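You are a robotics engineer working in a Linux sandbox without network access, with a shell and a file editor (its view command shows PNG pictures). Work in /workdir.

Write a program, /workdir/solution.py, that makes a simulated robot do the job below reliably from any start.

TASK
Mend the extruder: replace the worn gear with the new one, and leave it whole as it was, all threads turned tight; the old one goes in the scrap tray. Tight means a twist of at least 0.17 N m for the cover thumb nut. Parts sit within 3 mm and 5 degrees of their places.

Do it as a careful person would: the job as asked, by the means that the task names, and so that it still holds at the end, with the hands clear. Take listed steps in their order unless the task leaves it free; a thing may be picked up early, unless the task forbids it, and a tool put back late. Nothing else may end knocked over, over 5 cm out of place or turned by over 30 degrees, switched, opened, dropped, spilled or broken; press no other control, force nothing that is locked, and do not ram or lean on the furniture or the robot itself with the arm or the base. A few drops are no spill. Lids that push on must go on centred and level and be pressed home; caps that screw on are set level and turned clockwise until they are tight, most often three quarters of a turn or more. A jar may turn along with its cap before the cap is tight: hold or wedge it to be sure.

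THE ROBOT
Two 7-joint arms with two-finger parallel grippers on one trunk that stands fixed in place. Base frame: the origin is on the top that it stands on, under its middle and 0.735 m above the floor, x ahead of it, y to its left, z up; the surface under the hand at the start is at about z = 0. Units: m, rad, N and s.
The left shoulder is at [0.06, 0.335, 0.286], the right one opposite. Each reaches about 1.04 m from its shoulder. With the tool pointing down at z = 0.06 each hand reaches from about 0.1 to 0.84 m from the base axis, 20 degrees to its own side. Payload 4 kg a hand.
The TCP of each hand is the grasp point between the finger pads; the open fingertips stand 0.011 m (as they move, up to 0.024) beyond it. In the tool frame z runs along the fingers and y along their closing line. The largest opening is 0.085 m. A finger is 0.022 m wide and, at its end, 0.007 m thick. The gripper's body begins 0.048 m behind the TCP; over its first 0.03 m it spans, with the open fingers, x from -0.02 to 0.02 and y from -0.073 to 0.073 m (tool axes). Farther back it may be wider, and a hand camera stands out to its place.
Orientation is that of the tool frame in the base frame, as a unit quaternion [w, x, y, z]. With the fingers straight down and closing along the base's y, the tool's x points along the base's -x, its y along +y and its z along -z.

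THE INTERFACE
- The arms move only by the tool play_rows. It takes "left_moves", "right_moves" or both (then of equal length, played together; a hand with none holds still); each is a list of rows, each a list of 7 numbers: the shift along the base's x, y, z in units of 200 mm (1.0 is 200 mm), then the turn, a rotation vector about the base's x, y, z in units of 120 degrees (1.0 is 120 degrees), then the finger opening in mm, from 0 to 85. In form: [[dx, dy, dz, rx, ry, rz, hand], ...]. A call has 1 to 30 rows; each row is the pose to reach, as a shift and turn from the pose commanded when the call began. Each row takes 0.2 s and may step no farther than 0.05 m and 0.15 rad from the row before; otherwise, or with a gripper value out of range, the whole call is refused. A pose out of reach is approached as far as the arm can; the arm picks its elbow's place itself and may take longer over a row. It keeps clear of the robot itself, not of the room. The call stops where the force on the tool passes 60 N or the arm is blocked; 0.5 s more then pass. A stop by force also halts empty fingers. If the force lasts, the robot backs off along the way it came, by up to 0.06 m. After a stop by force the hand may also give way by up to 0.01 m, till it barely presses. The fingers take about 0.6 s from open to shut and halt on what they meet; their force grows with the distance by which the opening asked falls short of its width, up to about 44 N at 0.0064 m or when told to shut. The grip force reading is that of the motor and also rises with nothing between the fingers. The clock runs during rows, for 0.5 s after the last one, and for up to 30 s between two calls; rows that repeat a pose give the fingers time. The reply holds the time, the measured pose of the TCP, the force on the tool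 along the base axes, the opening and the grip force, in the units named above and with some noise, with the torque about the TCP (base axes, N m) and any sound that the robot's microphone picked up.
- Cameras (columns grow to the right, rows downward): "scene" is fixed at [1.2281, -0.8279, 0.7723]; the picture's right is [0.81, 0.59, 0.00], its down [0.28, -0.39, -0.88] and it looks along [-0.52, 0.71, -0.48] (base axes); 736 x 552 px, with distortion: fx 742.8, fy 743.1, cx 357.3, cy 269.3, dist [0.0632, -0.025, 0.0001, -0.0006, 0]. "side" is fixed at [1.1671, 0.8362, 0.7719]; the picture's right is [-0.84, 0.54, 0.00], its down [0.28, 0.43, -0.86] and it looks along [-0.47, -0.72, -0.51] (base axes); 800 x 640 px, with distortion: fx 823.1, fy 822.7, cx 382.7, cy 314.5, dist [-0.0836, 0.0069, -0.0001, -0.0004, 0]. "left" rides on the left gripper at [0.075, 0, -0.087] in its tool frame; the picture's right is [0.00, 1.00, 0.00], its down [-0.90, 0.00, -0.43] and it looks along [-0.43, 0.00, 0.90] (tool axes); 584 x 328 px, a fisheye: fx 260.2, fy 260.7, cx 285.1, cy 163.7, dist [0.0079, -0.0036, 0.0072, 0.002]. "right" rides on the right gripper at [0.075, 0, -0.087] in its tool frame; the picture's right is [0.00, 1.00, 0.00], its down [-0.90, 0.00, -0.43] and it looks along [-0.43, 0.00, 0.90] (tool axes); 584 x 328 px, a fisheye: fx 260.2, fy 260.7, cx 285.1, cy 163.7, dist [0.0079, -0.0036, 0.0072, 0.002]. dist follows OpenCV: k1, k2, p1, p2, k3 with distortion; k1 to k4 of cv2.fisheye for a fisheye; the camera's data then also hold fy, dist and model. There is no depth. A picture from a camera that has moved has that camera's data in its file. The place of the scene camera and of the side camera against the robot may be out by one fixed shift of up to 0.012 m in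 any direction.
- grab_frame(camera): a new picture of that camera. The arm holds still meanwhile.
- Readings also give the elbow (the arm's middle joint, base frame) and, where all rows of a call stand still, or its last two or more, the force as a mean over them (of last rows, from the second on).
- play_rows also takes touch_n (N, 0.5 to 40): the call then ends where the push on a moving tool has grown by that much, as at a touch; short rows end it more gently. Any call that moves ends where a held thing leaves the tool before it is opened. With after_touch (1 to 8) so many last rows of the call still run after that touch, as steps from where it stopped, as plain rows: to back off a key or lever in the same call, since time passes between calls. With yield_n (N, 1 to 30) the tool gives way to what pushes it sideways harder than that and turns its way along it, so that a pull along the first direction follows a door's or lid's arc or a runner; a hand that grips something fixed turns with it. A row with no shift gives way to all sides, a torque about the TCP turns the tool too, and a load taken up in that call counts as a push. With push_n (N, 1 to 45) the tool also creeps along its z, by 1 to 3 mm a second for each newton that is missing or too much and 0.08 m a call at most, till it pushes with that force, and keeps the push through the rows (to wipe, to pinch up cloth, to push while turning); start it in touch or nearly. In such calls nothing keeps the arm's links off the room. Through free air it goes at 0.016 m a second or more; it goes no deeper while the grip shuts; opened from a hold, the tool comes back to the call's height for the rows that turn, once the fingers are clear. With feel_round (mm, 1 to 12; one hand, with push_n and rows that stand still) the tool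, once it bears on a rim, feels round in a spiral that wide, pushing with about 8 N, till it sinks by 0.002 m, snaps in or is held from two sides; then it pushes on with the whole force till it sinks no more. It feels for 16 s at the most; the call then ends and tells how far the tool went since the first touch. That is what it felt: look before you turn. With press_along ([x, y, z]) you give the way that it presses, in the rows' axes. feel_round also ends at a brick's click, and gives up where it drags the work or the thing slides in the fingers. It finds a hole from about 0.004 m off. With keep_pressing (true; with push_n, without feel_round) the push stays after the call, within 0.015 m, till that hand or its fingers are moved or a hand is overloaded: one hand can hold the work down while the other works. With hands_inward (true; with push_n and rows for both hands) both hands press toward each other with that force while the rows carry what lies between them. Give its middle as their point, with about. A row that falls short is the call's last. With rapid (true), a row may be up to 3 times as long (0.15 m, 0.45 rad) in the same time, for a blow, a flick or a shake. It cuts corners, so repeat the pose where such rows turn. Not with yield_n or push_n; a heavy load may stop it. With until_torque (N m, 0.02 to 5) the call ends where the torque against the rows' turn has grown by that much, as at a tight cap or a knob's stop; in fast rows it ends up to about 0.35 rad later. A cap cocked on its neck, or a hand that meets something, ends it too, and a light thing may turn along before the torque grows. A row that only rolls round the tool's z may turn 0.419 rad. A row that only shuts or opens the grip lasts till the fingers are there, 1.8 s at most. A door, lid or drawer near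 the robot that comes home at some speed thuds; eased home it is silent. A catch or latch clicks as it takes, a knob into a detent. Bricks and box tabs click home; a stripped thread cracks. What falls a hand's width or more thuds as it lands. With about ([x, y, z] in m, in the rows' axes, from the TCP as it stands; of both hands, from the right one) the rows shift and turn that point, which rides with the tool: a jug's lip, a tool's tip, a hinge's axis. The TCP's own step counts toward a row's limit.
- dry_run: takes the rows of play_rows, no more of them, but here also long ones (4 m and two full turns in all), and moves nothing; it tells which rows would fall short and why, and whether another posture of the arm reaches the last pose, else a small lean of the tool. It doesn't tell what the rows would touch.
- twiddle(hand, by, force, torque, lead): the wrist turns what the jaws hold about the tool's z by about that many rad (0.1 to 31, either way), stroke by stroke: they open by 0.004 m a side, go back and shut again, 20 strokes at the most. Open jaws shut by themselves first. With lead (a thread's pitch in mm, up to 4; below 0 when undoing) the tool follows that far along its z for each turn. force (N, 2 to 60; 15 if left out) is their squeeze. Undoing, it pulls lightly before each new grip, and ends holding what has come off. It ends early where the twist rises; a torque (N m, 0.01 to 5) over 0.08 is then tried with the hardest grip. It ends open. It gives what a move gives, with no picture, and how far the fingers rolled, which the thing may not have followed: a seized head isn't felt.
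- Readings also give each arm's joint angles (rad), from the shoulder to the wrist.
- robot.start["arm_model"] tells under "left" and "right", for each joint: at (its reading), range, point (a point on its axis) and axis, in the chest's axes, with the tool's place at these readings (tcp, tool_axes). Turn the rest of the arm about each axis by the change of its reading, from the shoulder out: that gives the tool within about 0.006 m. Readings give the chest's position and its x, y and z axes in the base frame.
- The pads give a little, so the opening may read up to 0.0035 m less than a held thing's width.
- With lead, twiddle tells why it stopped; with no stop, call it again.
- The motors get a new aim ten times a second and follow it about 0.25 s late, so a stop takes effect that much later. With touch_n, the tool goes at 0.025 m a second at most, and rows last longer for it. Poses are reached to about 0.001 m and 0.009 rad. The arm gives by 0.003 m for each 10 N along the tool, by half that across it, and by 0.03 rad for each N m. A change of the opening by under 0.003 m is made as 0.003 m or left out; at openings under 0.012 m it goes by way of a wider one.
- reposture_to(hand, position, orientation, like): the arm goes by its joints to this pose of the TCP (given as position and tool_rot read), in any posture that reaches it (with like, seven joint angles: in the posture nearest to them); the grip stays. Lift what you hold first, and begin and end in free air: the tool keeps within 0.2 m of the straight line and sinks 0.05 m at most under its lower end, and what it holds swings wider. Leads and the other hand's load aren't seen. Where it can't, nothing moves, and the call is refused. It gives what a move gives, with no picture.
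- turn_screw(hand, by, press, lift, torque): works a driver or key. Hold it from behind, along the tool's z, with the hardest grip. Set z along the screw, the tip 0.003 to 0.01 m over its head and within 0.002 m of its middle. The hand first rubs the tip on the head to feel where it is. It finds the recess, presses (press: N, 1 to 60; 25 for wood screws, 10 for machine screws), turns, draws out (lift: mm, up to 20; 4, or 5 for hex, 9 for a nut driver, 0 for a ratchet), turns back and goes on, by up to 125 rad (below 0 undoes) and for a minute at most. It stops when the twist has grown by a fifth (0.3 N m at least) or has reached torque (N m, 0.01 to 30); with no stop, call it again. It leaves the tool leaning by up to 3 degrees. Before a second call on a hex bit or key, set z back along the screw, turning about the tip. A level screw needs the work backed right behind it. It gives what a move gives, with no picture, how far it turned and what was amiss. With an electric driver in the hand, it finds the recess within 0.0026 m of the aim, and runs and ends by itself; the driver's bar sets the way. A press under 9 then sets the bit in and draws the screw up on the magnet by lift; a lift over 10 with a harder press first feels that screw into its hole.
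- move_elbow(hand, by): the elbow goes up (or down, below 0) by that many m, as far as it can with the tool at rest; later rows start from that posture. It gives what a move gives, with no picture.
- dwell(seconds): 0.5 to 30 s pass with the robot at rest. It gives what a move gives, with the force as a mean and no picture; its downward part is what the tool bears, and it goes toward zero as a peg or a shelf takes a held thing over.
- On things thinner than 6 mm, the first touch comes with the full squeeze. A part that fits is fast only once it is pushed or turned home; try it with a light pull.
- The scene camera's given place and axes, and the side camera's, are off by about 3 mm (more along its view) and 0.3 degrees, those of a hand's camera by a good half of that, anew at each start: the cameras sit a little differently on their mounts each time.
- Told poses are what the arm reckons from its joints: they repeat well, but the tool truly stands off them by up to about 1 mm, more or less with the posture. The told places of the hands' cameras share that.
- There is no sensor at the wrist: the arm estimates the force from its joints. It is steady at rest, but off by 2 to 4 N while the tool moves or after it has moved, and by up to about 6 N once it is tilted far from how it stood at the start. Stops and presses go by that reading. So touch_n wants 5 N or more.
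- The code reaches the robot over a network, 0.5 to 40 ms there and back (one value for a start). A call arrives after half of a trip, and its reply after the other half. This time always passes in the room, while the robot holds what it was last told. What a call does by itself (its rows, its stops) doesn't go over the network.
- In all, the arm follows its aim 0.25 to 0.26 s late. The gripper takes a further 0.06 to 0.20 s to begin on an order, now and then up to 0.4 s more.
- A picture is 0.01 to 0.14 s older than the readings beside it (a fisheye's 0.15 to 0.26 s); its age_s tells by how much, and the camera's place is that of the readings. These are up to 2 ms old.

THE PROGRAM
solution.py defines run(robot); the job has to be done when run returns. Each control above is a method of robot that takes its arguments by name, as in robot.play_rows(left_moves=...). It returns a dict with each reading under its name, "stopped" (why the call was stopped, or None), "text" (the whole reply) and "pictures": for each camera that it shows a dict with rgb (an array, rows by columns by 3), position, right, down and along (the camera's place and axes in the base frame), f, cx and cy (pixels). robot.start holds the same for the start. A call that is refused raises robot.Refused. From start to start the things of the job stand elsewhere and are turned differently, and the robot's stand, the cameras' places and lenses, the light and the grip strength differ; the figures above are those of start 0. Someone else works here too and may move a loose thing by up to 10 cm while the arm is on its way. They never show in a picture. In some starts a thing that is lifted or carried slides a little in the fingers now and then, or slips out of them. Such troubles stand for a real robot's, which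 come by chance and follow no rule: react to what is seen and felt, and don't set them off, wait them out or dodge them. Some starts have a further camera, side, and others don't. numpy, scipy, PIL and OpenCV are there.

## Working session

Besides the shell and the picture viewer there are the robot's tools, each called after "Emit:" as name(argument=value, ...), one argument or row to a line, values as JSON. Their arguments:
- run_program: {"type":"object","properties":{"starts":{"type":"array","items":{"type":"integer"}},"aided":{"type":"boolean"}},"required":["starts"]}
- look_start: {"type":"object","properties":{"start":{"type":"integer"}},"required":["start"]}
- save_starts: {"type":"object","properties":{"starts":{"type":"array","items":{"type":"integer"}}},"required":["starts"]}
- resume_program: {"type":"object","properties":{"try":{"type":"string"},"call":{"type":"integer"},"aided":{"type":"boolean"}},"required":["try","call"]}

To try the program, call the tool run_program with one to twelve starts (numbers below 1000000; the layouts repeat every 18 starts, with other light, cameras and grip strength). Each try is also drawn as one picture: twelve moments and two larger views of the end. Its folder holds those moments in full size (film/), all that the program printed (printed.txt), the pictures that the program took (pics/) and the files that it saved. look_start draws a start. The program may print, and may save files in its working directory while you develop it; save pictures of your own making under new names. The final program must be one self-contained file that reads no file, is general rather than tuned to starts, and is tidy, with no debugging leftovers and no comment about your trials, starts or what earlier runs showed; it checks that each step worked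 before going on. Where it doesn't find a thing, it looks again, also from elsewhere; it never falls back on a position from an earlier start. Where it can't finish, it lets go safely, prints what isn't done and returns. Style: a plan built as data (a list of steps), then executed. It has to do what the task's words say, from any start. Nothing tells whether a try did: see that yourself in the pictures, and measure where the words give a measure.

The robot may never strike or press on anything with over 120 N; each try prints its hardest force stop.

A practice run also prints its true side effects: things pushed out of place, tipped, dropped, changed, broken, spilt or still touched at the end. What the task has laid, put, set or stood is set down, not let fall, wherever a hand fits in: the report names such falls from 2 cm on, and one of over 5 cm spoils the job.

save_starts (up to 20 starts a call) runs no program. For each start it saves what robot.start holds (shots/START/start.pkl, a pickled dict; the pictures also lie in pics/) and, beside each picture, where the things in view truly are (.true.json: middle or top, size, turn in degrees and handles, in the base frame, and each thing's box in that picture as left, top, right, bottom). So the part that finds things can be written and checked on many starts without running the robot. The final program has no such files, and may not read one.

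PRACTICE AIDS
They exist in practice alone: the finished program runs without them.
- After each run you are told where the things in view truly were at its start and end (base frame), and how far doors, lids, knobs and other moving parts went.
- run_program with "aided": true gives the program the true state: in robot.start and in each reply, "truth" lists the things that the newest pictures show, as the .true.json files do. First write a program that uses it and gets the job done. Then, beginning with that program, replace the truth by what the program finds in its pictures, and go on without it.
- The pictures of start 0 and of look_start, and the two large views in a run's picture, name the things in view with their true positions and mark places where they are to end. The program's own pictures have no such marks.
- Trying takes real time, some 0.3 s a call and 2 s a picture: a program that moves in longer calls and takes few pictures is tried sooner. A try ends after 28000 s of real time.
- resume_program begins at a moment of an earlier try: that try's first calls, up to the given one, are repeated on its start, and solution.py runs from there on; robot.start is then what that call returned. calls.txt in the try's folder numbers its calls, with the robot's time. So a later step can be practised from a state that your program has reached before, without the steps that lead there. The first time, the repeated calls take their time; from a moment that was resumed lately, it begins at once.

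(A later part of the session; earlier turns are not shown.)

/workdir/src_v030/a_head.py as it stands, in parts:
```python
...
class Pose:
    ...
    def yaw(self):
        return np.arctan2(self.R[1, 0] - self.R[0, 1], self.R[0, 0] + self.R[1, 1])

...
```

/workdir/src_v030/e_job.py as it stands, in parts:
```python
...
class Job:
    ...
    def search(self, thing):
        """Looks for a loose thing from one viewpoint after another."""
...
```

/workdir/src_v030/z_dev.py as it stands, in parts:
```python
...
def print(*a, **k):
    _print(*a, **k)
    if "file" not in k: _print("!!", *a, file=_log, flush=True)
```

```bash
cd /workdir; sed -n '/#26 /,/#37 /p' runs/031_start2027/log.txt | cut -c1-420; echo; sed -n '/STEP remove first nut/,/STEP check/p' runs/031_start2026/log.txt | cut -c1-200 | head -24; cat src/z_dev.py
```

```text
  #26 t=38.3 r move<feel_down {'touch_n': 8} (568.6 -124.0 126.7) yaw82.6 tilt0.2 F(-1 1 3) Tz-0.10 o=38.5/0 w=-1.48 ez=0.53 
    = feel_down short 0.2
  #27 t=39.4 r set_jaws<close_on  (568.7 -124.0 126.9) yaw82.6 tilt0.2 F(-0 1 4) Tz-0.10 o=24.4/40 w=-1.48 ez=0.53 
  #28 t=44.4 r roll<unscrew  (570.7 -122.1 130.2) yaw15.1 tilt0.8 F(-3 4 4) Tz-0.10 o=24.4/40 w=2.33 ez=0.49 
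  #29 t=45.7 r move<tug  (570.7 -122.2 130.2) yaw15.1 tilt0.7 F(-0 5 -4) Tz-0.10 o=24.4/40 w=2.33 ez=0.49 
  #30 t=46.8 r move<tug  (570.7 -122.2 130.2) yaw15.1 tilt0.8 F(-3 3 4) Tz-0.09 o=24.4/40 w=2.33 ez=0.49 
    = tug False
  #31 t=48.5 r roll<unscrew  (570.8 -122.1 130.3) yaw15.3 tilt0.7 F(-1 -0 0) Tz-0.03 o=33.2/0 w=2.34 ez=0.49 
  #32 t=49.5 r move<roll  (568.9 -124.0 127.6) yaw14.8 tilt0.2 F(-2 -1 1) Tz-0.10 o=33.2/0 w=2.33 ez=0.49 
  #33 t=54.3 r roll<unscrew  (568.9 -123.9 127.6) yaw82.3 tilt0.1 F(-1 -0 -1) Tz0.04 o=33.2/0 w=-1.45 ez=0.52 
  #34 t=55.6 r set_jaws<close_on  (568.6 -123.9 127.4) yaw82.3 tilt0.1 F(-2 -2 -0) Tz0.03 o=24.9/39 w=-1.45 ez=0.52 
  #35 t=60.4 r roll<unscrew  (571.0 -122.2 131.1) yaw14.9 tilt0.9 F(-2 2 3) Tz-0.12 o=24.9/40 w=2.33 ez=0.49 
  #36 t=61.7 r move<tug  (571.0 -122.2 131.1) yaw14.9 tilt0.8 F(0 4 -5) Tz-0.13 o=24.9/40 w=2.33 ez=0.49 
  #37 t=62.8 r move<tug  (571.0 -122.2 131.1) yaw14.9 tilt0.8 F(-1 2 2) Tz-0.11 o=24.9/40 w=2.33 ez=0.49 

STEP remove first nut call 22
  #23 t=31.7 r move<glide  (570.3 -171.8 168.0) yaw-90.2 tilt0.3 F(-0 -0 0) Tz-0.13 o=38.4/0 w=0.78 ez=0.57 
  #24 t=32.7 r move<glide  (569.1 -172.2 156.9) yaw-90.2 tilt0.3 F(0 -0 -0) Tz-0.16 o=38.4/0 w=0.77 ez=0.57 
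  #25 t=36.2 r roll<unscrew  (569.9 -171.9 157.0) yaw79.1 tilt0.4 F(0 1 -0) Tz-0.15 o=38.4/0 w=-1.45 ez=0.55 
  #26 t=38.3 r move<feel_down {'touch_n': 8} (569.6 -172.8 126.5) yaw79.3 tilt0.4 F(0 0 0) Tz-0.25 o=38.4/0 w=-1.42 ez=0.54 
    = feel_down short 0.0
  #27 t=39.6 r set_jaws<close_on  (569.9 -172.9 126.8) yaw79.3 tilt0.4 F(2 0 0) Tz-0.27 o=24.3/33 w=-1.42 ez=0.54 
  #28 t=44.4 r roll<unscrew  (569.8 -172.1 127.9) yaw12.0 tilt0.5 F(1 2 2) Tz-0.17 o=24.3/33 w=2.34 ez=0.50 
  #29 t=45.8 r move<tug  (569.8 -172.0 127.9) yaw11.8 tilt0.5 F(1 3 -9) Tz-0.15 o=24.3/32 w=2.34 ez=0.50 
  #30 t=46.9 r move<tug  (569.8 -172.0 127.9) yaw11.8 tilt0.4 F(-1 1 1) Tz-0.18 o=24.3/32 w=2.34 ez=0.50 
    = tug False
  #31 t=47.8 r roll<unscrew  (570.2 -172.2 126.0) yaw11.7 tilt0.1 F(-0 1 -0) Tz-0.25 o=33.3/0 w=2.35 ez=0.50 
  #32 t=48.8 r move<roll  (569.9 -172.3 126.8) yaw11.8 tilt0.1 F(0 1 -1) Tz-0.32 o=33.3/0 w=2.35 ez=0.50 
  #33 t=53.7 r roll<unscrew  (570.3 -171.1 127.2) yaw79.4 tilt0.2 F(0 1 -0) Tz-0.17 o=33.3/0 w=-1.36 ez=0.51 
  #34 t=55.0 r set_jaws<close_on  (570.1 -172.4 127.3) yaw79.4 tilt0.1 F(2 1 -0) Tz-0.23 o=24.8/33 w=-1.36 ez=0.51 
  #35 t=59.8 r roll<unscrew  (570.3 -172.2 128.7) yaw11.7 tilt0.3 F(2 0 2) Tz-0.08 o=24.8/32 w=2.39 ez=0.52 
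  #36 t=61.1 r move<tug  (570.2 -172.2 128.7) yaw11.6 tilt0.3 F(5 3 -7) Tz-0.10 o=24.8/33 w=2.38 ez=0.52 
  #37 t=62.3 r move<tug  (570.2 -172.3 128.7) yaw11.6 tilt0.3 F(2 2 2) Tz-0.07 o=24.8/33 w=2.38 ez=0.52 
    = tug False
  #38 t=63.4 r roll<unscrew  (569.9 -172.7 126.9) yaw11.6 tilt0.3 F(0 0 -0) Tz-0.11 o=33.6/0 w=2.38 ez=0.52 
  #39 t=64.4 r move<roll  (569.6 -172.6 128.2) yaw11.6 tilt0.2 F(0 0 -1) Tz-0.23 o=33.6/0 w=2.39 ez=0.52 
  #40 t=69.2 r roll<unscrew  (569.2 -172.4 128.4) yaw79.5 tilt0.2 F(0 0 -1) Tz-0.18 o=33.6/0 w=-1.42 ez=0.54 
  #41 t=70.4 r set_jaws<close_on  (569.5 -172.4 128.2) yaw79.6 tilt0.3 F(2 0 -1) Tz-0.06 o=24.8/33 w=-1.42 ez=0.54 
  #42 t=75.3 r roll<unscrew  (570.0 -172.2 129.4) yaw11.9 tilt0.5 F(1 2 0) Tz-0.23 o=24.8/33 w=2.35 ez=0.50 


# ================= development tail (logging only) =================
import pickle, traceback, time as _time
_log = open("log.txt", "w"); _count = [0, 0]
def _f(v, n=1): return "(" + " ".join(f"{x:.{n}f}" for x in v) + ")"
def _p(P): return "None" if P is None else f"{_f(P.p*1000)} yaw{P.yaw/DEG:.1f} tilt{P.tilt/DEG:.1f}"
def LOG(*a): print(*a, file=_log, flush=True)
_call = Arm.call
def _logged(self, control, **kw):
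    rep = _call(self, control, **kw); _count[0] += 1; r = self.readings
    a = self if control != "grab_frame" else None
    if a is None:
        _count[1] += 1; cam = kw["camera"]; pic = dict(rep["pictures"][cam])
        pic["state"] = {k: v for k, v in r.items() if k not in ("pictures", "text", "arm_model")}
        j = _job[0]; arm = j.arms.get(cam)
        pic["white"] = j.white.get(cam); pic["shift"] = arm.camera_shift if arm else None
        pic["held"] = (arm.held.name, arm.grip.p, arm.grip.R) if arm and arm.held else None
        pickle.dump(pic, open(f"p{_count[1]:03d}.pkl", "wb"))
        LOG(f"  #{_count[0]} t={r['t']} PIC p{_count[1]:03d} {cam}")
        if arm and arm.held and "truth" in r:
            for t in r["truth"]:
                c = np.array([*t["centre"][:2], t["foot_top_z"][0]]) if "foot_top_z" in t else None
                if c is not None and arm.held.name.split()[-1] in t["name"] and np.linalg.norm(c - arm.pose.p) < .05 and ("thumb" in t["name"]) == (arm.held.kind is NUT):
                    LOG("      truth in hand", t["name"], _f(arm.pose.inverse().place(c) * 1000), "tilt", t["tilt"])
        return rep
    extra = [l for l in rep["text"].split("\n") if not l.startswith(("left_", "right_", "chest", "t:")) and "joints allow" not in l and l.strip()]
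    extra = [l.replace("the force on the tool changed by as much as was asked; the commanded pose now lies on the row's line, as far along as the tool got", "TOUCH") for l in extra]
    s = a.side; opts = {k: v for k, v in kw.items() if not k.endswith("_moves")}
    LOG(f"  #{_count[0]} t={r['t']} {s[0]} {traceback.extract_stack()[-3].name}<{traceback.extract_stack()[-4].name} {opts or ''} {_p(a.pose)} F{_f(r[s+'_force'],0)} Tz{r[s+'_torque'][2]:.2f} o={a.opening*1000:.1f}/{r[s+'_gripper_force']:.0f} w={a.wrist:.2f} ez={r[s+'_elbow'][2]:.2f}", extra or "")
    return rep
Arm.call = _logged
_job = [None]; _init = Job.__init__
def _init2(self, robot): _init(self, robot); _job[0] = self
Job.__init__ = _init2
def _wrap(cls, name, show):
    inner = getattr(cls, name)
    def outer(self, *a, **k):
        out = inner(self, *a, **k); LOG("    =", name, show(self, out, *a)); return out
    outer.__name__ = name; setattr(cls, name, outer)
_wrap(Job, "spot", lambda j, o, v, t, *a: f"{t.name} r{max(a[1])*1000:.0f} " + (f"{_p(t.pose)} m{v.match(t.kind, t.pose):.2f}" if o else "None"))
_wrap(Job, "examine", lambda j, o, t, r: f"{t.name} {o} posture {t.postures.index(t.kind)} {_p(t.pose)} rough {_p(r)}" + "".join(f" TRUE {x['name']} {_f(np.array(x['centre'])*1000)} tilt {x['tilt']}" for x in j.right.readings.get("truth", []) if "tilt" in x and np.hypot(*(np.array(x["centre"]) - r.p)[:2]) < .03))
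_fp = fit_posture
def fit_posture(*a):
    o = _fp(*a); LOG(f"      fit {o[0]:.2f} {_p(o[2])}"); return o
_wrap(Job, "check_cover", lambda j, o: _p(j.frame))
_wrap(Job, "check_posts", lambda j, o: _p(j.frame))
_wrap(Job, "missing_from_seat", lambda j, o, t: f"{t.name} {o}")
_wrap(Job, "free_place", lambda j, o, *a: _p(j.frame.inverse() @ o))
_wrap(Job, "best_grasp", lambda j, o, arm, t: f"{t.kind.grasps.index(o[0]) if o[0] in t.kind.grasps else -1} {_p(o[1])} room {o[2]*1000:.0f}")
_wrap(Job, "screw_down", lambda j, o, n, h: f"undone {n.undone:.1f}")
PLAN = [(getattr(Job, a.__name__), n) for a, n in PLAN]
_wrap(Job, "grip_seen", lambda j, o, arm, v, d: f"{arm.held.name} depth{d*1000:.0f} {_p(o)} was {_p(arm.grip)}")
_wrap(Job, "measure_extruder", lambda j, o, c: f"{_p(j.frame)} shift {_f(j.right.camera_shift*1000, 2)} white {j.white}")
_wrap(Arm, "feel_down", lambda a, o, *r: f"short {o*1000:.1f}")
_wrap(Arm, "tug", lambda a, o: o)
_fd = Arm.feel_down
def _fd2(self, *a, **k):
    if self.held: self.call("grab_frame", camera=self.side)
    return _fd(self, *a, **k)
Arm.feel_down = _fd2
_carry = carry_out
def carry_out(job, step, troubles):
    LOG("STEP", describe(step), "call", _count[0])
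    pickle.dump(dict(frame=job.frame and (job.frame.p, job.frame.R), white=job.white, step=describe(step),
                     arms={s: (a.camera_shift, a.easy_yaw, a.jaws) for s, a in job.arms.items()},
                     postures={n: t.postures.index(t.kind) for n, t in job.things.items()},
                     things={n: (t.seated, t.pose and (t.pose.p, t.pose.R), t.undone) for n, t in job.things.items()}), open(f"state{_count[0]:03d}.pk", "wb"))
    return _carry(job, step, troubles)
_print = print
def print(*a, **k):
    _print(*a, **k)
    if "file" not in k: _print("!!", *a, file=_log, flush=True)
```

```bash
cd /workdir; sed -n 24,34p runs/031_start2027/calls.txt | cut -c1-900
```

```text
24 32.8 s play_rows
25 36.1 s play_rows
26 38.3 s play_rows
27 39.4 s play_rows
28 44.4 s play_rows
29 45.7 s play_rows
30 46.8 s play_rows
31 48.5 s play_rows
32 49.5 s play_rows
33 54.3 s play_rows
34 55.6 s play_rows
```

```bash
cd /workdir; dev/lg 031_start2027 70 165 150 | grep -v "r roll  \|r roll<unscrew  (5[67][0-9.]* -12[0-9.]* 1[23][0-9.]*) yaw8" | head -110
```

```text
  #70 r roll<unscrew  (570.9 -122.6 134.8) yaw14.9 tilt0.6 F(-2 -1 3) Tz-0.17 o=24.4/40 w=2.40 ez=0.52 
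  #71 r tug  (570.9 -122.6 134.9) yaw14.9 tilt0.5 F(1 -0 -2) Tz-0.14 o=24.4/40 w=2.40 ez=0.52 
  #72 r tug  (570.9 -122.6 134.9) yaw15.1 tilt0.6 F(0 -0 4) Tz-0.15 o=24.4/39 w=2.40 ez=0.52 
    = tug False
  #73 r roll<unscrew  (570.9 -122.4 134.9) yaw15.2 tilt0.6 F(-2 -2 0) Tz-0.18 o=33.2/0 w=2.41 ez=0.52 
  #76 r set_jaws<close_on  (568.7 -123.8 132.5) yaw82.5 F(-1 0 1) Tz-0.13 o=24.0/40 w=-1.42 ez=0.50 
  #77 r roll<unscrew  (570.8 -122.7 135.4) yaw15.1 tilt0.8 F(0 -1 3) Tz-0.13 o=24.0/40 w=2.39 ez=0.52 
  #78 r tug  (568.7 -123.8 137.2) yaw14.7 F(-3 -1 0) Tz-0.09 o=24.0/40 w=2.39 ez=0.52 
  #79 r tug  (568.9 -123.7 135.8) yaw14.6 F(-3 -2 6) Tz-0.09 o=24.0/40 w=2.39 ez=0.52 
    = tug False
  #80 r roll<unscrew  (570.3 -122.7 136.0) yaw14.6 tilt0.8 F(-1 1 1) Tz-0.02 o=34.1/0 w=2.39 ez=0.52 
  #83 r set_jaws<close_on  (569.0 -123.7 132.4) yaw82.3 F(-1 3 -0) Tz-0.02 o=24.4/40 w=-1.47 ez=0.53 
  #84 r roll<unscrew  (571.6 -122.7 135.2) yaw14.7 tilt0.7 F(6 3 5) Tz-0.10 o=24.4/40 w=2.32 ez=0.48 
  #85 r tug  (571.2 -122.8 137.2) yaw14.9 tilt0.8 F(5 4 -0) Tz-0.09 o=24.4/40 w=2.32 ez=0.48 
  #86 r tug  (571.7 -122.9 135.1) yaw14.9 tilt0.9 F(6 4 4) Tz-0.17 o=24.4/40 w=2.32 ez=0.48 
    = tug False
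  #87 r roll<unscrew  (571.8 -122.9 135.0) yaw15.1 tilt0.9 F(-2 0 2) Tz-0.16 o=33.7/0 w=2.32 ez=0.48 
  #90 r set_jaws<close_on  (568.7 -124.4 132.8) yaw82.5 F(-2 0 1) Tz-0.12 o=24.9/40 w=-1.45 ez=0.52 
  #91 r roll<unscrew  (571.3 -122.9 135.8) yaw15.1 tilt0.9 F(1 0 4) Tz0.00 o=24.9/40 w=2.37 ez=0.50 
  #92 r tug  (568.8 -124.2 137.6) yaw14.7 F(-1 -0 1) Tz-0.03 o=24.9/40 w=2.36 ez=0.51 
  #93 r tug  (569.1 -124.2 136.0) yaw14.6 F(-2 -1 9) Tz-0.11 o=24.9/40 w=2.36 ez=0.51 
    = tug False
  #94 r roll<unscrew  (569.1 -124.4 136.0) yaw14.6 F(-1 -0 3) Tz-0.11 o=33.7/0 w=2.36 ez=0.51 
  #97 r set_jaws<close_on  (569.0 -124.1 133.6) yaw82.5 F(-3 1 2) Tz-0.15 o=24.4/40 w=-1.45 ez=0.52 
  #98 r roll<unscrew  (571.7 -122.5 137.1) yaw14.6 tilt0.8 F(-1 1 6) Tz-0.20 o=24.4/40 w=2.36 ez=0.51 
  #99 r tug  (571.7 -122.6 137.1) yaw14.9 tilt0.6 F(2 3 -2) Tz-0.17 o=24.4/39 w=2.37 ez=0.51 
  #100 r tug  (571.6 -122.6 137.1) yaw14.9 tilt0.6 F(1 2 5) Tz-0.18 o=24.4/40 w=2.37 ez=0.51 
    = tug False
  #101 r roll<unscrew  (571.7 -122.5 137.1) yaw15.1 tilt0.6 F(-2 -0 1) Tz-0.19 o=33.2/0 w=2.37 ez=0.51 
  #104 r set_jaws<close_on  (568.7 -123.9 132.8) yaw82.1 F(-1 1 2) Tz-0.16 o=24.0/40 w=-1.45 ez=0.52 
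  #105 r roll<unscrew  (571.5 -122.8 136.1) yaw14.9 tilt0.6 F(-0 2 5) Tz-0.16 o=24.0/40 w=2.37 ez=0.51 
  #106 r tug  (571.5 -122.7 136.2) yaw14.9 tilt0.5 F(2 4 -3) Tz-0.15 o=24.0/40 w=2.37 ez=0.51 
  #107 r tug  (571.4 -122.8 136.1) yaw14.9 tilt0.5 F(-1 2 5) Tz-0.15 o=24.0/40 w=2.37 ez=0.51 
    = tug False
  #108 r roll<unscrew  (571.6 -122.8 136.2) yaw15.1 tilt0.6 F(-2 -0 1) Tz-0.14 o=34.1/0 w=2.37 ez=0.51 
  #111 r set_jaws<close_on  (568.8 -124.2 132.6) yaw82.5 F(-1 0 1) Tz-0.11 o=24.9/40 w=-1.45 ez=0.52 
  #112 r roll<unscrew  (571.1 -123.1 135.6) yaw14.9 tilt0.6 F(2 3 4) Tz-0.10 o=24.9/40 w=2.38 ez=0.51 
  #113 r tug  (569.6 -124.1 137.6) yaw14.7 F(-0 1 1) Tz-0.16 o=24.9/40 w=2.37 ez=0.51 
  #114 r tug  (570.3 -123.2 135.3) yaw14.6 tilt0.5 F(2 1 5) Tz-0.12 o=24.0/39 w=2.37 ez=0.51 
    = tug False
  #115 r roll<unscrew  (570.3 -123.2 135.1) yaw14.6 tilt0.5 F(-1 0 1) Tz-0.10 o=34.1/0 w=2.37 ez=0.51 
  #118 r set_jaws<close_on  (568.8 -123.8 132.7) yaw82.3 F(-0 0 0) Tz-0.01 o=24.9/40 w=-1.45 ez=0.52 
  #119 r roll<unscrew  (571.8 -122.8 135.0) yaw14.7 tilt0.8 F(5 4 2) Tz-0.10 o=24.9/40 w=2.37 ez=0.51 
  #120 r tug  (568.8 -124.5 137.2) yaw14.7 F(2 0 1) Tz-0.11 o=24.9/40 w=2.37 ez=0.51 
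  #121 r tug  (569.2 -124.3 135.7) yaw14.6 F(-1 -0 6) Tz-0.09 o=24.9/40 w=2.37 ez=0.51 
    = tug False
  #122 r roll<unscrew  (569.2 -124.4 135.6) yaw14.6 F(0 0 1) Tz-0.10 o=33.7/0 w=2.37 ez=0.51 
!! remove first nut: the first nut does not come undone
  #125 r glide  (568.5 -124.3 167.7) yaw82.7 F(0 -1 2) Tz-0.06 o=33.7/0 w=-1.46 ez=0.53 
  #126 r roll<travel  (568.7 -124.5 168.1) yaw-89.7 F(-0 1 0) Tz0.00 o=38.5/0 w=0.51 ez=0.49 
  #127 r glide  (568.8 -124.5 168.2) yaw-89.8 F(0 0 0) Tz-0.03 o=38.5/0 w=0.51 ez=0.50 
  #128 r glide  (568.7 -124.3 156.4) yaw-89.8 F(-2 1 2) Tz0.03 o=38.5/0 w=0.50 ez=0.49 
  #129 r roll<unscrew  (569.0 -123.4 156.8) yaw95.1 F(-2 -1 2) Tz-0.13 o=38.5/0 w=-1.34 ez=0.56 
  #130 r feel_down {8} (568.6 -123.8 126.8) yaw95.4 F(-1 1 2) Tz-0.04 o=38.5/0 w=-1.31 ez=0.55 
    = feel_down short 0.3
  #131 r set_jaws<close_on  (568.6 -123.5 128.2) yaw95.5 F(-0 0 4) Tz-0.07 o=24.4/40 w=-1.31 ez=0.55 
  #132 r roll<unscrew  (572.0 -122.5 131.9) yaw27.5 tilt0.9 F(1 2 8) Tz-0.16 o=24.0/39 w=2.48 ez=0.45 
  #133 r tug  (571.9 -122.6 131.9) yaw27.7 tilt0.9 F(3 2 0) Tz-0.15 o=24.0/40 w=2.48 ez=0.45 
  #134 r tug  (571.9 -122.7 131.8) yaw27.5 tilt0.9 F(1 1 9) Tz-0.16 o=24.0/40 w=2.48 ez=0.45 
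    = tug False
  #135 r roll<unscrew  (571.9 -122.6 131.9) yaw27.5 tilt1.0 F(-3 0 2) Tz-0.14 o=34.1/0 w=2.48 ez=0.45 
  #137 r roll<unscrew  (568.9 -123.7 132.7) yaw95.2 F(-2 0 0) Tz-0.01 o=34.1/0 w=-1.20 ez=0.51 
  #138 r set_jaws<close_on  (568.6 -123.9 132.5) yaw95.2 F(-3 -0 1) Tz-0.02 o=24.4/40 w=-1.20 ez=0.51 
  #139 r roll<unscrew  (572.3 -122.4 136.3) yaw27.7 tilt0.9 F(1 1 4) Tz-0.06 o=24.4/40 w=2.50 ez=0.46 
  #140 r tug  (572.1 -122.3 136.4) yaw27.5 tilt0.7 F(3 2 -4) Tz-0.09 o=24.4/40 w=2.50 ez=0.47 
  #141 r tug  (572.1 -122.3 136.4) yaw27.5 tilt0.8 F(1 1 4) Tz-0.08 o=24.4/40 w=2.50 ez=0.47 
    = tug False
  #142 r roll<unscrew  (572.2 -122.3 136.5) yaw27.7 tilt1.0 F(-2 -1 1) Tz-0.09 o=34.1/0 w=2.50 ez=0.47 
  #144 r roll<unscrew  (569.3 -123.1 133.1) yaw95.5 F(-2 2 2) Tz-0.16 o=34.1/0 w=-1.27 ez=0.54 
  #145 r set_jaws<close_on  (568.4 -124.0 132.9) yaw95.5 F(-1 1 1) Tz-0.20 o=24.9/40 w=-1.26 ez=0.54 
  #146 r roll<unscrew  (571.0 -122.4 136.1) yaw28.0 tilt0.7 F(1 1 6) Tz-0.15 o=24.9/40 w=2.54 ez=0.48 
  #147 r tug  (571.2 -122.8 137.8) yaw28.0 tilt0.7 F(3 2 1) Tz-0.18 o=24.9/40 w=2.54 ez=0.48 
  #148 r tug  (571.2 -122.7 136.1) yaw28.0 tilt0.7 F(2 1 6) Tz-0.20 o=24.9/40 w=2.54 ez=0.48 
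    = tug False
  #149 r roll<unscrew  (571.6 -122.6 136.1) yaw28.1 tilt0.8 F(0 0 1) Tz-0.19 o=33.7/0 w=2.55 ez=0.48 
  #151 r roll<unscrew  (568.8 -123.7 132.5) yaw95.3 F(-3 1 2) Tz-0.11 o=33.7/0 w=-1.23 ez=0.52 
  #152 r set_jaws<close_on  (568.6 -123.5 132.1) yaw95.4 F(-2 -1 2) Tz-0.18 o=24.9/40 w=-1.22 ez=0.52 
  #153 r roll<unscrew  (571.9 -122.5 135.1) yaw27.9 tilt0.6 F(4 0 2) Tz-0.16 o=24.9/40 w=2.51 ez=0.46 
  #154 r tug  (569.2 -124.0 137.4) yaw27.8 F(-3 2 0) Tz-0.09 o=24.9/40 w=2.52 ez=0.46 
  #155 r tug  (569.5 -123.9 135.7) yaw27.7 F(-3 -1 7) Tz-0.12 o=24.9/40 w=2.51 ez=0.46 
    = tug False
  #156 r roll<unscrew  (569.4 -124.0 135.7) yaw27.7 F(-2 -0 2) Tz-0.09 o=33.7/0 w=2.51 ez=0.46 
  #158 r roll<unscrew  (568.8 -123.1 133.0) yaw95.5 F(-2 0 1) Tz-0.01 o=33.7/0 w=-1.27 ez=0.53 
  #159 r set_jaws<close_on  (568.8 -123.6 132.3) yaw95.5 F(-2 -1 1) Tz-0.09 o=0.0/33 w=-1.27 ez=0.54 
!! remove first nut: the first nut is not in its seat
  #160 r set_jaws<recover  (568.8 -123.7 132.3) yaw95.5 F(-2 -1 1) Tz-0.08 o=29.9/0 w=-1.27 ez=0.54 
  #161 r glide  (569.0 -123.7 168.4) yaw95.5 F(-2 -0 1) Tz-0.16 o=29.9/0 w=-1.30 ez=0.55 
  #162 r roll<travel  (568.5 -123.2 167.8) yaw-88.2 F(0 0 0) Tz-0.09 o=29.9/0 w=0.57 ez=0.51 
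  #163 r glide  (569.1 -143.7 199.4) yaw-90.2 F(-2 -0 2) Tz-0.07 o=29.9/0 w=0.60 ez=0.53 
  #164 PIC p008 right
  #165 r glide  (387.8 -28.6 167.5) yaw-90.2 F(-0 0 2) Tz-0.01 o=29.9/0 w=0.06 ez=0.57 
```

View /workdir/runs/031_start2027/film.png

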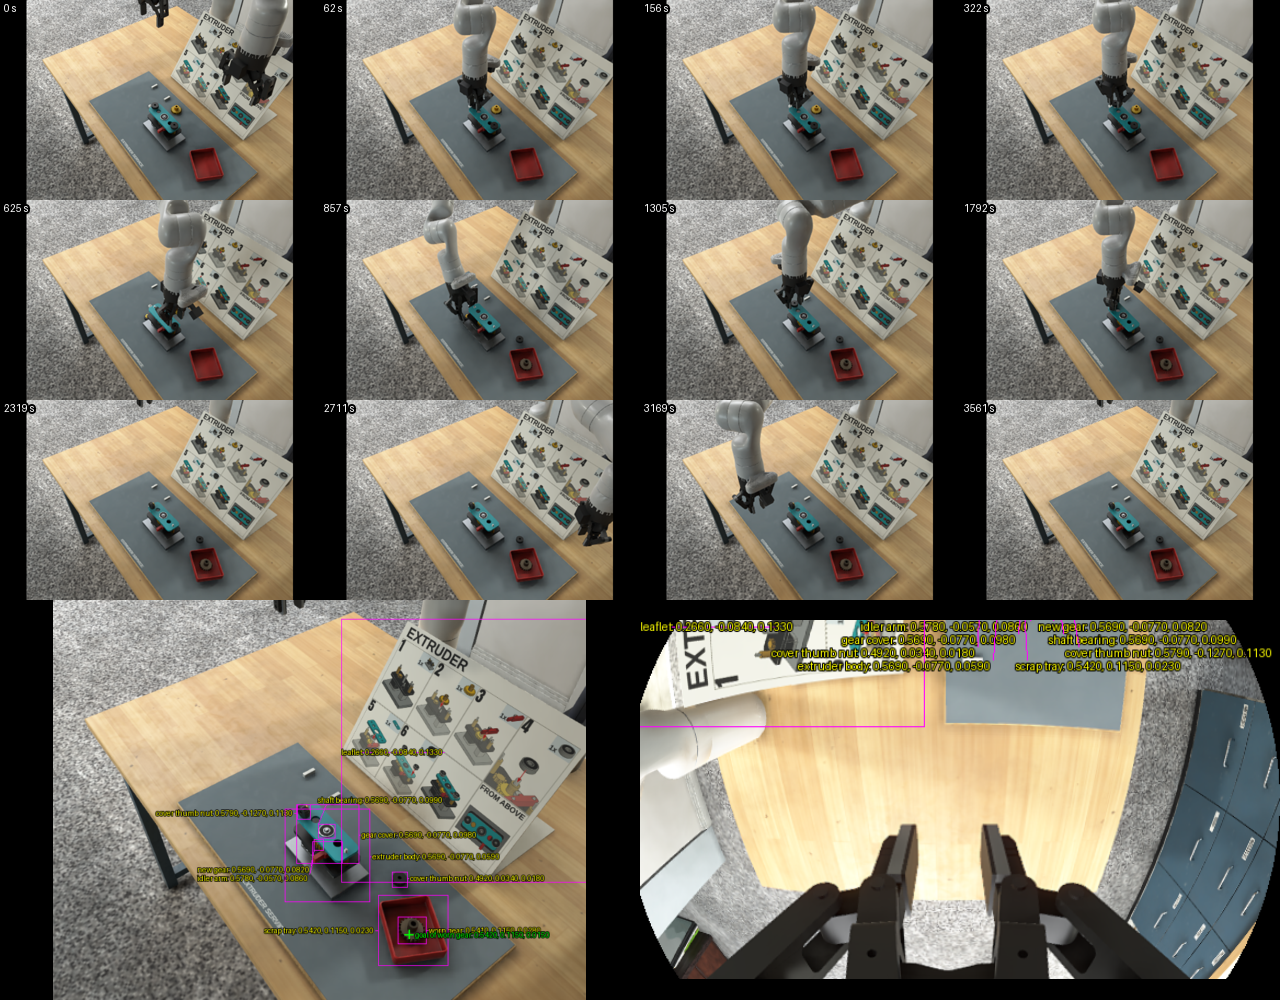

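```bash
cd /workdir; cp solution.py dev/solution_dev031.py; cat > solution.py <<'EOF'
import numpy as np
def show(r):
    print(r["text"].replace("\n", " | ")[:1100]); print()
def run(robot):
    show(robot.start)
    rows = [[0,0,0,0,0,5.1*i/13/(2*np.pi/3),0] for i in range(14)]
    r = robot.play_rows(right_moves=rows); show(r)
    r = robot.dwell(seconds=2); show(r)
    robot.grab_frame(camera="right"); robot.grab_frame(camera="scene")
    r = robot.play_rows(right_moves=[[0,0,0,0,0,0,33.5]]); show(r)
    r = robot.dwell(seconds=1); show(r)
    r = robot.dwell(seconds=1); show(r)
    robot.grab_frame(camera="right")
    r = robot.play_rows(right_moves=[[0,0,0,0,0,0,33.5]]*3); show(r)
EOF
python3 - <<'EOF'
import json,glob
print(glob.glob('/workdir/runs/031_start2027/*.json'), glob.glob('/workdir/runs/031_start2027/*.txt'))
EOF
```

```text
[] ['/workdir/runs/031_start2027/log.txt', '/workdir/runs/031_start2027/calls.txt', '/workdir/runs/031_start2027/printed.txt']
```

Emit:
resume_program(
  try="031_start2027",
  call=27,
  aided=true,
)

```text
start 2027: the program ran to its end; ended at 53 s after 9 calls; force stops 0; side effects: none; picture: runs/032_start2027/film.png
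truly, at the start (base frame, m): new gear middle [0.47, -0.12, 0.024], turned 94.0 degrees; idler arm middle [0.58, -0.049, 0.086], turned 90.0 degrees; shaft bearing middle [0.57, -0.07, 0.099], turned 90.0 degrees; gear cover middle [0.57, -0.07, 0.098], turned 90.0 degrees; cover thumb nut middle [0.57, -0.122, 0.108], turned 90.0 degrees; cover thumb nut middle [0.57, -0.018, 0.108], turned 90.0 degrees; worn gear middle [0.57, -0.07, 0.082], turned 90.0 degrees; extruder scrap top [0.542, 0.114, 0.015], turned -118.0 degrees; scrap tray middle [0.542, 0.114, 0.023], turned -118.0 degrees; leaflet middle [0.266, -0.084, 0.133], turned 90.0 degrees; extruder body middle [0.57, -0.07, 0.059], turned 90.0 degrees; extruder service board middle [0.57, -0.07, 0.011], turned 90.0 degrees
truly, at the end (base frame, m): new gear middle [0.47, -0.12, 0.024], turned 94.0 degrees; idler arm middle [0.58, -0.049, 0.086], turned 90.0 degrees; shaft bearing middle [0.57, -0.07, 0.099], turned 90.0 degrees; gear cover middle [0.57, -0.07, 0.098], turned 90.0 degrees; cover thumb nut middle [0.57, -0.122, 0.109], turned 23.0 degrees; cover thumb nut middle [0.57, -0.018, 0.108], turned 90.0 degrees; worn gear middle [0.57, -0.07, 0.082], turned 90.0 degrees; extruder scrap top [0.542, 0.114, 0.015], turned -118.0 degrees; extruder body middle [0.57, -0.07, 0.059], turned 90.0 degrees; extruder service board middle [0.57, -0.07, 0.011], turned 90.0 degrees; scrap tray middle [0.542, 0.114, 0.023], turned -118.0 degrees; leaflet middle [0.266, -0.084, 0.133], turned 90.0 degrees
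7, 0.707, -0.001] | left_force: [2.1, 1.1, 0.8] | left_mean force: [2.07, 1.05, 0.7] | left_torque: [-0.14, 0.47, 0.0] | left_opening: 0.0851 | left_gripper_force: 0.0 | left_joint angles: [-0.171, 0.145, -0.075, 1.562, 0.012, 1.433, 1.665] | left_elbow: [0.1188, 0.346, 0.702] | right_position: [0.5709, -0.1223, 0.1301] | right_tool_rot: [0.006, -0.132, 0.991, 0.002] | right_force: [-1.9, 0.5, 0.9] | right_mean force: [-1.93, 0.5, 0.95] | right_torque: [-0.03, -0.23, -0.11] | right_opening: 0.0332 | right_gripper_force: 0.0 | right_joint angles: [-0.159, 1.077, -1.244, 1.363, 1.019, 1.382, 2.335] | right_elbow: [0.4219, -0.3979, 0.4902] | chest position: [0.0001, -0.0001, 0.2859] | chest axes: [[1.0, 0.0, 0.0], [0.0, 1.0, 0.0], [0.0, 0.0, 1.0]]

t: 51.5 | left_position: [0.4299, 0.3687, 0.3501] | left_tool_rot: [0.001, -0.707, 0.707, -0.001] | left_force: [2.0, 1.1, 0.7] | left_mean force: [2.07, 1.08, 0.72] | left_torque: [-0.14, 0.46, 0.01] | left_opening: 0.0851 | left_gripper_force: 0.0 | left_joint angles: [-0.171, 0.145, -0.075, 1.562, 0.012, 1.433, 1.665] | left_elbow: [0.1188, 0.346, 0.702] | right_position: [0.5709, -0.1223, 0.1301] | right_tool_rot: [0.006, -0.132, 0.991, 0.002] | right_force: [-1.9, 0.5, 0.9] | right_mean force: [-1.92, 0.52, 0.94] | right_torque: [-0.04, -0.23, -0.11] | right_opening: 0.0332 | right_gripper_force: 0.1 | right_joint angles: [-0.159, 1.077, -1.244, 1.363, 1.019, 1.382, 2.335] | right_elbow: [0.4219, -0.3979, 0.4902] | chest position: [0.0001, -0.0001, 0.2859] | chest axes: [[1.0, 0.0, 0.0], [0.0, 1.0, 0.0], [0.0, 0.0, 1.0]]

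t: 52.7 | left_position: [0.4299, 0.3687, 0.3501] | left_tool_rot: [0.001, -0.707, 0.707, -0.001] | left_force: [2.0, 1.1, 0.7] | left_mean force: [2.09, 1.07, 0.76] | left_torque: [-0.14, 0.45, 0.01] | left_opening: 0.0851 | left_gripper_force: 0.1 | left_joint angles: [-0.171, 0.145, -0.075, 1.562, 0.012, 1.433, 1.665] | left_elbow: [0.1188, 0.346, 0.702] | right_position: [0.5709, -0.1223, 0.1301] | right_tool_rot: [0.006, -0.132, 0.991, 0.002] | right_force: [-1.9, 0.5, 0.9] | right_mean force: [-1.91, 0.54, 0.95] | right_torque: [-0.04, -0.24, -0.1] | right_opening: 0.0332 | right_gripper_force: 0.1 | right_joint angles: [-0.159, 1.077, -1.244, 1.363, 1.019, 1.382, 2.335] | right_elbow: [0.4219, -0.3979, 0.4902] | right joints allow a turn about the tool's z of: [6.283, -0.873] | chest position: [0.0001, -0.0001, 0.2859] | chest axes: [[1.0, 0.0, 0.0], [0.0, 1.0, 0.0], [0.0, 0.0, 1.0]]
```

```bash
cd /workdir; sed 's/left_[a-z _]*: [^|]*| //g; s/chest.*//' runs/032_start2027/printed.txt | grep -v '^$' | cut -c1-520; ls runs/032_start2027/pics | tail; ls runs/032_start2027/film
```

```text
t: 39.4 | right_position: [0.5685, -0.1239, 0.127] | right_tool_rot: [0.0, -0.66, 0.751, -0.001] | right_force: [-0.3, 0.7, 4.2] | right_mean force: [-0.46, 0.58, 3.85] | right_torque: [0.01, -0.15, -0.1] | right_opening: 0.0244 | right_gripper_force: 39.5 | right_joint angles: [0.923, 0.941, 1.087, 1.417, -0.841, 1.285, -1.475] | right_elbow: [0.2741, -0.0621, 0.529] | right joints allow a turn about the tool's z of: [1.745, -5.76] | 
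t: 44.2 | right_position: [0.5709, -0.1223, 0.1302] | right_tool_rot: [0.006, -0.129, 0.992, 0.003] | right_force: [-2.3, 4.0, 4.1] | right_torque: [-0.15, -0.35, -0.1] | right_opening: 0.0244 | right_gripper_force: 39.3 | right_joint angles: [-0.161, 1.079, -1.248, 1.363, 1.019, 1.382, 2.33] | right_elbow: [0.4219, -0.3979, 0.4902] | right joints allow a turn about the tool's z of: [6.283, -0.873] | 
t: 46.7 | right_position: [0.5709, -0.1224, 0.1301] | right_tool_rot: [0.006, -0.129, 0.992, 0.003] | right_force: [-2.2, 3.7, 4.3] | right_mean force: [-2.19, 3.73, 4.41] | right_torque: [-0.11, -0.32, -0.14] | right_opening: 0.0244 | right_gripper_force: 39.0 | right_joint angles: [-0.159, 1.079, -1.248, 1.363, 1.021, 1.382, 2.33] | right_elbow: [0.4219, -0.3979, 0.4902] | 
t: 48.5 | right_position: [0.571, -0.1223, 0.1302] | right_tool_rot: [0.006, -0.132, 0.991, 0.002] | right_force: [-1.9, 0.5, 1.0] | right_mean force: [-2.09, 0.67, 0.82] | right_torque: [-0.03, -0.24, -0.11] | right_opening: 0.0332 | right_gripper_force: 0.1 | right_joint angles: [-0.159, 1.077, -1.244, 1.363, 1.019, 1.382, 2.335] | right_elbow: [0.4219, -0.3979, 0.4902] | right joints allow a turn about the tool's z of: [6.283, -0.873] | 
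t: 50.0 | right_position: [0.5709, -0.1223, 0.1301] | right_tool_rot: [0.006, -0.132, 0.991, 0.002] | right_force: [-1.9, 0.5, 0.9] | right_mean force: [-1.93, 0.5, 0.95] | right_torque: [-0.03, -0.23, -0.11] | right_opening: 0.0332 | right_gripper_force: 0.0 | right_joint angles: [-0.159, 1.077, -1.244, 1.363, 1.019, 1.382, 2.335] | right_elbow: [0.4219, -0.3979, 0.4902] | 
t: 51.5 | right_position: [0.5709, -0.1223, 0.1301] | right_tool_rot: [0.006, -0.132, 0.991, 0.002] | right_force: [-1.9, 0.5, 0.9] | right_mean force: [-1.92, 0.52, 0.94] | right_torque: [-0.04, -0.23, -0.11] | right_opening: 0.0332 | right_gripper_force: 0.1 | right_joint angles: [-0.159, 1.077, -1.244, 1.363, 1.019, 1.382, 2.335] | right_elbow: [0.4219, -0.3979, 0.4902] | 
t: 52.7 | right_position: [0.5709, -0.1223, 0.1301] | right_tool_rot: [0.006, -0.132, 0.991, 0.002] | right_force: [-1.9, 0.5, 0.9] | right_mean force: [-1.91, 0.54, 0.95] | right_torque: [-0.04, -0.24, -0.1] | right_opening: 0.0332 | right_gripper_force: 0.1 | right_joint angles: [-0.159, 1.077, -1.244, 1.363, 1.019, 1.382, 2.335] | right_elbow: [0.4219, -0.3979, 0.4902] | right joints allow a turn about the tool's z of: [6.283, -0.873] | 
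038_right.json
038_right.png
039_scene.json
039_scene.png
043_right.json
043_right.png
00_0s.png
01_5s.png
02_12s.png
03_18s.png
04_26s.png
05_32s.png
06_32s.png
07_38s.png
08_44s.png
09_47s.png
10_53s.png
11_53s.png
```

```bash
cd /workdir; cp dev/solution_dev031.py solution.py; cat > dev/strokes.py <<'EOF'
import re,glob,sys,numpy as np
for f in sorted(sum((glob.glob(f'/workdir/runs/{p}/log.txt') for p in sys.argv[1:]),[])):
    t=open(f).read()
    m=re.search(r'= measure_extruder \(([-\d.]+) ([-\d.]+) [-\d.]+\) yaw([-\d.]+).*?shift \(([^)]*)\)',t)
    if not m: continue
    x,y=float(m[1]),float(m[2])
    ex=x-min((520,570),key=lambda v:abs(v-x)); ey=y-round(y/10)*10
    out=[]
    for step in ('first','second'):
        s=t.split(f'STEP remove {step} nut')[1].split('STEP')[0] if f'STEP remove {step} nut' in t else ''
        L=[l for l in s.split('\n') if l.startswith('  #')]
        P=lambda l: np.array([float(v) for v in re.search(r'\(([-\d.]+) ([-\d.]+) ([-\d.]+)\) yaw',l).groups()])
        d=[P(L[i+1])-P(L[i]) for i in range(len(L)-1) if 'close_on' in L[i] and 'roll<unscrew' in L[i+1]]
        tg=[(P(L[i+1])-P(L[i]))[2] for i in range(len(L)-1) if 'roll<unscrew' in L[i] and 'tug' in L[i+1]]
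        if d: out.append(f"n={len(d):2d} d={np.round(np.median(d,0),1)} tugs {np.round(tg[-3:],1)}")
    print(f.split('/')[3][-9:], f"err({ex:5.1f} {ey:5.1f}) yaw{m[3]:>6}", ' | '.join(out))
EOF
python3 dev/strokes.py '031_*' '021_*' '020_*' '018_*'
```

```text
_start180 err(  0.8  -0.8) yaw  -0.2 n= 8 d=[-0.3  0.6  0.7] tugs [ 0.1 -0.1  3.7] | n= 8 d=[-0.6  0.3  0.5] tugs [0.1 0.8 4.1]
_start181 err( -0.4   0.0) yaw   0.0 n= 8 d=[ 0.2 -0.1  0.4] tugs [0.  0.5 4.1] | n= 8 d=[0.  0.1 0.6] tugs [0.7 0.8 4.4]
_start183 err(  0.0  -0.2) yaw   0.2 n= 8 d=[-0.1  0.   0.8] tugs [0.  0.  4.5] | n= 8 d=[-0.2  0.2  0.8] tugs [0.2 0.4 4.1]
_start185 err(  0.2   0.1) yaw  -0.2 n= 8 d=[-0.4 -0.1  0.6] tugs [0.  0.6 4. ] | n= 8 d=[-1.4  1.   0.6] tugs [1.1 0.2 5.5]
_start187 err( -0.6   0.1) yaw   0.0 n= 8 d=[ 0.2 -0.2  0.6] tugs [0.1 0.  4.4] | n= 8 d=[0.2 0.2 0.7] tugs [0.2 0.1 4.1]
_start188 err(  0.5   0.4) yaw   0.0 n= 8 d=[-0.1 -0.   0.9] tugs [0.  0.  4.7] | n= 8 d=[ 0.2 -0.5  0.7] tugs [0.2 0.4 4.6]
_start189 err( -0.4  -0.3) yaw  -0.0 n= 8 d=[-0.4 -0.1  0.5] tugs [0.1 0.5 4.2] | n= 8 d=[-0.8  0.3  0.7] tugs [0.3 0.8 4.3]
_start190 err(  0.1  -0.5) yaw   0.1 n= 8 d=[-0.3  0.1  0.7] tugs [0.  0.1 4.6] | n= 8 d=[-0.2  0.1  0.7] tugs [0.3 0.1 4.6]
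_start191 err(  0.6   0.4) yaw   0.1 n= 8 d=[ 0.7 -0.5  0.4] tugs [0.8 0.6 4.3] | n= 8 d=[-0.1 -0.1  0.5] tugs [0.9 0.2 4.4]
_start193 err(  0.1   1.1) yaw   0.1 n= 8 d=[ 0.8 -0.4  0.8] tugs [0.7 0.  4.4] | n= 8 d=[ 0.1 -0.3  0.9] tugs [0.3 0.5 4.8]
_start360 err( -0.2  -1.0) yaw  -0.0 n= 8 d=[ 0.1 -0.2  0.2] tugs [0.  0.3 5.3] | n= 8 d=[ 0.1 -0.2  0.3] tugs [0.3 0.2 4.4]
_start361 err( -0.4   0.2) yaw   0.1 n= 8 d=[0.  0.  0.8] tugs [0.  0.1 4.2] | n= 8 d=[-0.1  0.3  0.6] tugs [0.  0.1 4.4]
_start362 err( -0.2  -0.6) yaw  -0.2 n= 8 d=[ 0.4 -0.6  0.6] tugs [0.1 0.  4.3] | n= 8 d=[ 0.4 -0.5  0.7] tugs [0.  0.2 4. ]
_start363 err( -0.5   0.1) yaw  -0.1 n= 8 d=[0.4 0.  0.5] tugs [0.5 0.4 5. ] | n= 8 d=[ 0.4 -0.3  0.7] tugs [0.3 0.3 4.1]
_start364 err(  0.4   0.9) yaw  -0.1 n= 8 d=[ 0.3 -0.2  0.6] tugs [0.1 0.  4.3] | n= 8 d=[-0.1  0.1  0.9] tugs [0.3 0.2 4.4]
_start365 err( -0.3   0.7) yaw   0.1 n= 8 d=[ 0.8 -0.8  0.7] tugs [0.1 0.  3.8] | n= 8 d=[ 0.4 -0.3  0.8] tugs [0.4 0.2 4.8]
_start366 err( -0.2   0.5) yaw  -0.4 n= 8 d=[-0.9 -0.5  0. ] tugs [0.5 1.3 5.5] | n= 8 d=[-2.3  1.1  0.1] tugs [0.5 0.2 5.2]
_start372 err( -0.2  -0.4) yaw  -0.1 n= 8 d=[ 0.  -0.1  0.6] tugs [0.1 0.  4.3] | n= 8 d=[-0.7  0.8  0.5] tugs [0.2 0.8 4.3]
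_start374 err( -0.6   0.3) yaw   0.1 n= 8 d=[ 0.4 -0.   0.6] tugs [0.3 0.  4.6] | n= 9 d=[-0.2  0.1  0.7] tugs [0.2 3.5 4.7]
_start375 err(  0.5   0.3) yaw  -0.2 n= 8 d=[ 0.8 -0.4  0.4] tugs [0.1 1.  4.4] | n= 8 d=[ 0.2 -0.3  0.5] tugs [0.1 0.7 4.9]
_start376 err(  0.8   0.5) yaw   0.0 n= 8 d=[ 0.6 -0.2  0.6] tugs [0.1 0.  4.3] | n= 8 d=[ 0.2 -0.2  0.7] tugs [0.2 0.1 4.7]
_start377 err(  0.3   0.3) yaw  -0.0 n= 8 d=[ 0.7 -0.2  0.5] tugs [0.1 0.1 4.6] | n= 8 d=[ 0.8 -0.2  0.5] tugs [0.4 0.4 4.2]
start1001 err(  0.1  -0.6) yaw   0.0 n= 8 d=[-0.4 -0.   0.6] tugs [0.  0.1 3.7] | n= 8 d=[-1.1  1.1  0.7] tugs [0.2 0.1 3.8]
start1002 err( -0.6   0.9) yaw   0.0 n= 8 d=[ 0.2 -0.3  0.6] tugs [0.1 0.4 5.1] | n= 8 d=[-0.2  0.   0.7] tugs [0.5 0.3 4.5]
start1003 err( -0.5   0.3) yaw   0.0 n= 8 d=[ 0.3 -0.3  0.6] tugs [0.1 0.2 4.8] | n= 8 d=[-0.2  0.   0.6] tugs [0.1 0.6 4.6]
start1004 err(  0.2  -0.6) yaw   0.0 n= 8 d=[ 0.6 -0.3  0.4] tugs [0.1 0.5 4.9] | n= 8 d=[-0.1  0.1  0.4] tugs [0.7 0.8 4.9]
start1005 err( -0.5   0.6) yaw   0.2 n= 8 d=[ 0.4 -0.3  0.5] tugs [0.1 0.9 3.9] | n= 8 d=[-0.1 -0.   0.6] tugs [0.5 0.1 4.5]
start1006 err( -0.7   0.5) yaw   0.2 n= 8 d=[0.4 0.2 1.2] tugs [0.1 0.  3.9] | n= 8 d=[0.1 0.4 1.2] tugs [0.  0.  4.3]
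_start367 err(  0.6  -0.1) yaw   0.2 n= 8 d=[0.2 0.2 0.6] tugs [0.  0.  4.6] | n= 8 d=[0.1 0.1 0.6] tugs [0.1 0.7 4.2]
_start368 err(  0.4  -1.1) yaw  -0.1 n= 8 d=[-0.1 -0.2  0.4] tugs [0.1 0.1 4.6] | n= 8 d=[-0.2  0.1  0.4] tugs [0.6 0.4 4.1]
_start369 err( -0.5  -0.5) yaw   0.0 n= 8 d=[0.3 0.3 0.9] tugs [0.  0.5 3.9] | n= 8 d=[0.2 0.2 0.8] tugs [0.3 0.2 4. ]
_start370 err( -0.8   1.8) yaw   0.0 n= 8 d=[-0.6 -0.9  0.8] tugs [0.  0.1 4.2] | n= 8 d=[-0.2 -0.9  0.8] tugs [0.2 0.3 4.7]
_start371 err(  0.4  -1.0) yaw  -0.1 n= 8 d=[0.  0.4 0.3] tugs [0.2 0.  4.3] | n= 8 d=[-0.8  0.7  0.3] tugs [0.9 0.5 4.6]
_start373 err(  0.9   0.3) yaw  -0.1 n= 8 d=[0.6 0.  1. ] tugs [0.1 0.  3.8] | n= 8 d=[ 0.6 -0.2  1. ] tugs [0.3 0.5 4.5]
start2016 err( -0.5   0.2) yaw   0.1 n= 8 d=[0.5 0.1 0.7] tugs [ 0.  -0.1  4.5] | n= 8 d=[ 0.5 -0.2  0.6] tugs [0.4 0.3 4.8]
start2017 err( -0.5   0.2) yaw  -0.0 n= 8 d=[ 0.2 -0.1  1. ] tugs [0.1 0.  3.8] | n= 8 d=[0.4 0.1 0.8] tugs [0.3 0.2 4.2]
start2018 err(  0.4  -0.2) yaw  -0.0 n= 8 d=[-0.3  0.2  0.6] tugs [0.1 0.  4.7] | n= 8 d=[-0.2  0.3  0.6] tugs [0.1 0.2 4.9]
start2019 err(  0.3  -0.5) yaw   0.0 n= 8 d=[0.2 0.  0.8] tugs [0.  0.1 4.6] | n= 8 d=[-0.2  0.2  0.8] tugs [0.  0.3 4.8]
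start2020 err( -0.5  -0.6) yaw   0.3 n= 8 d=[-0.4  0.3  0.5] tugs [0.1 0.1 4.7] | n= 8 d=[-0.4  0.3  0.7] tugs [0.1 0.1 4.8]
start2021 err(  0.2  -0.6) yaw   0.0 n= 9 d=[0.1 0.1 0.6] tugs [0.1 3.6 3.8] | n= 8 d=[-0.1  0.2  0.6] tugs [0.  0.4 4.5]
start2022 err( -0.8   0.1) yaw  -0.1 n= 8 d=[ 0.9 -0.5  0.5] tugs [0.6 1.  4.4] | n= 8 d=[ 0.5 -0.3  0.6] tugs [0.6 0.3 4. ]
start2023 err(  1.6   0.4) yaw   0.1 n= 8 d=[ 0.3 -0.4  0.3] tugs [0.3 0.4 4.3] | n= 8 d=[-0.2 -0.4  0.3] tugs [0.5 0.4 4.2]
start2024 err(  0.1  -0.5) yaw   0.2 n= 8 d=[-0.2  0.3  0.3] tugs [0.  0.1 4.5] | n= 8 d=[ 0.1 -0.2  0.5] tugs [0.7 0.4 5.1]
start2025 err( -0.7  -0.2) yaw   0.1 n= 8 d=[-0.1 -0.1  0.2] tugs [0.1 0.  4.3] | n= 8 d=[-0.   0.   0.2] tugs [0.2 1.1 4.6]
start2026 err( -0.4  -0.3) yaw  -0.1 n= 8 d=[0.6 0.2 1.1] tugs [0.1 0.  4.8] | n= 8 d=[0.4 0.3 1. ] tugs [0.1 0.4 3.8]
start2027 err( -1.3  -2.0) yaw   0.2 n=18 d=[2.6 1.5 3.3] tugs [0.1 1.7 2.3] | n=15 d=[1.8 1.9 3.1] tugs [1.8 1.9 6.3]
```

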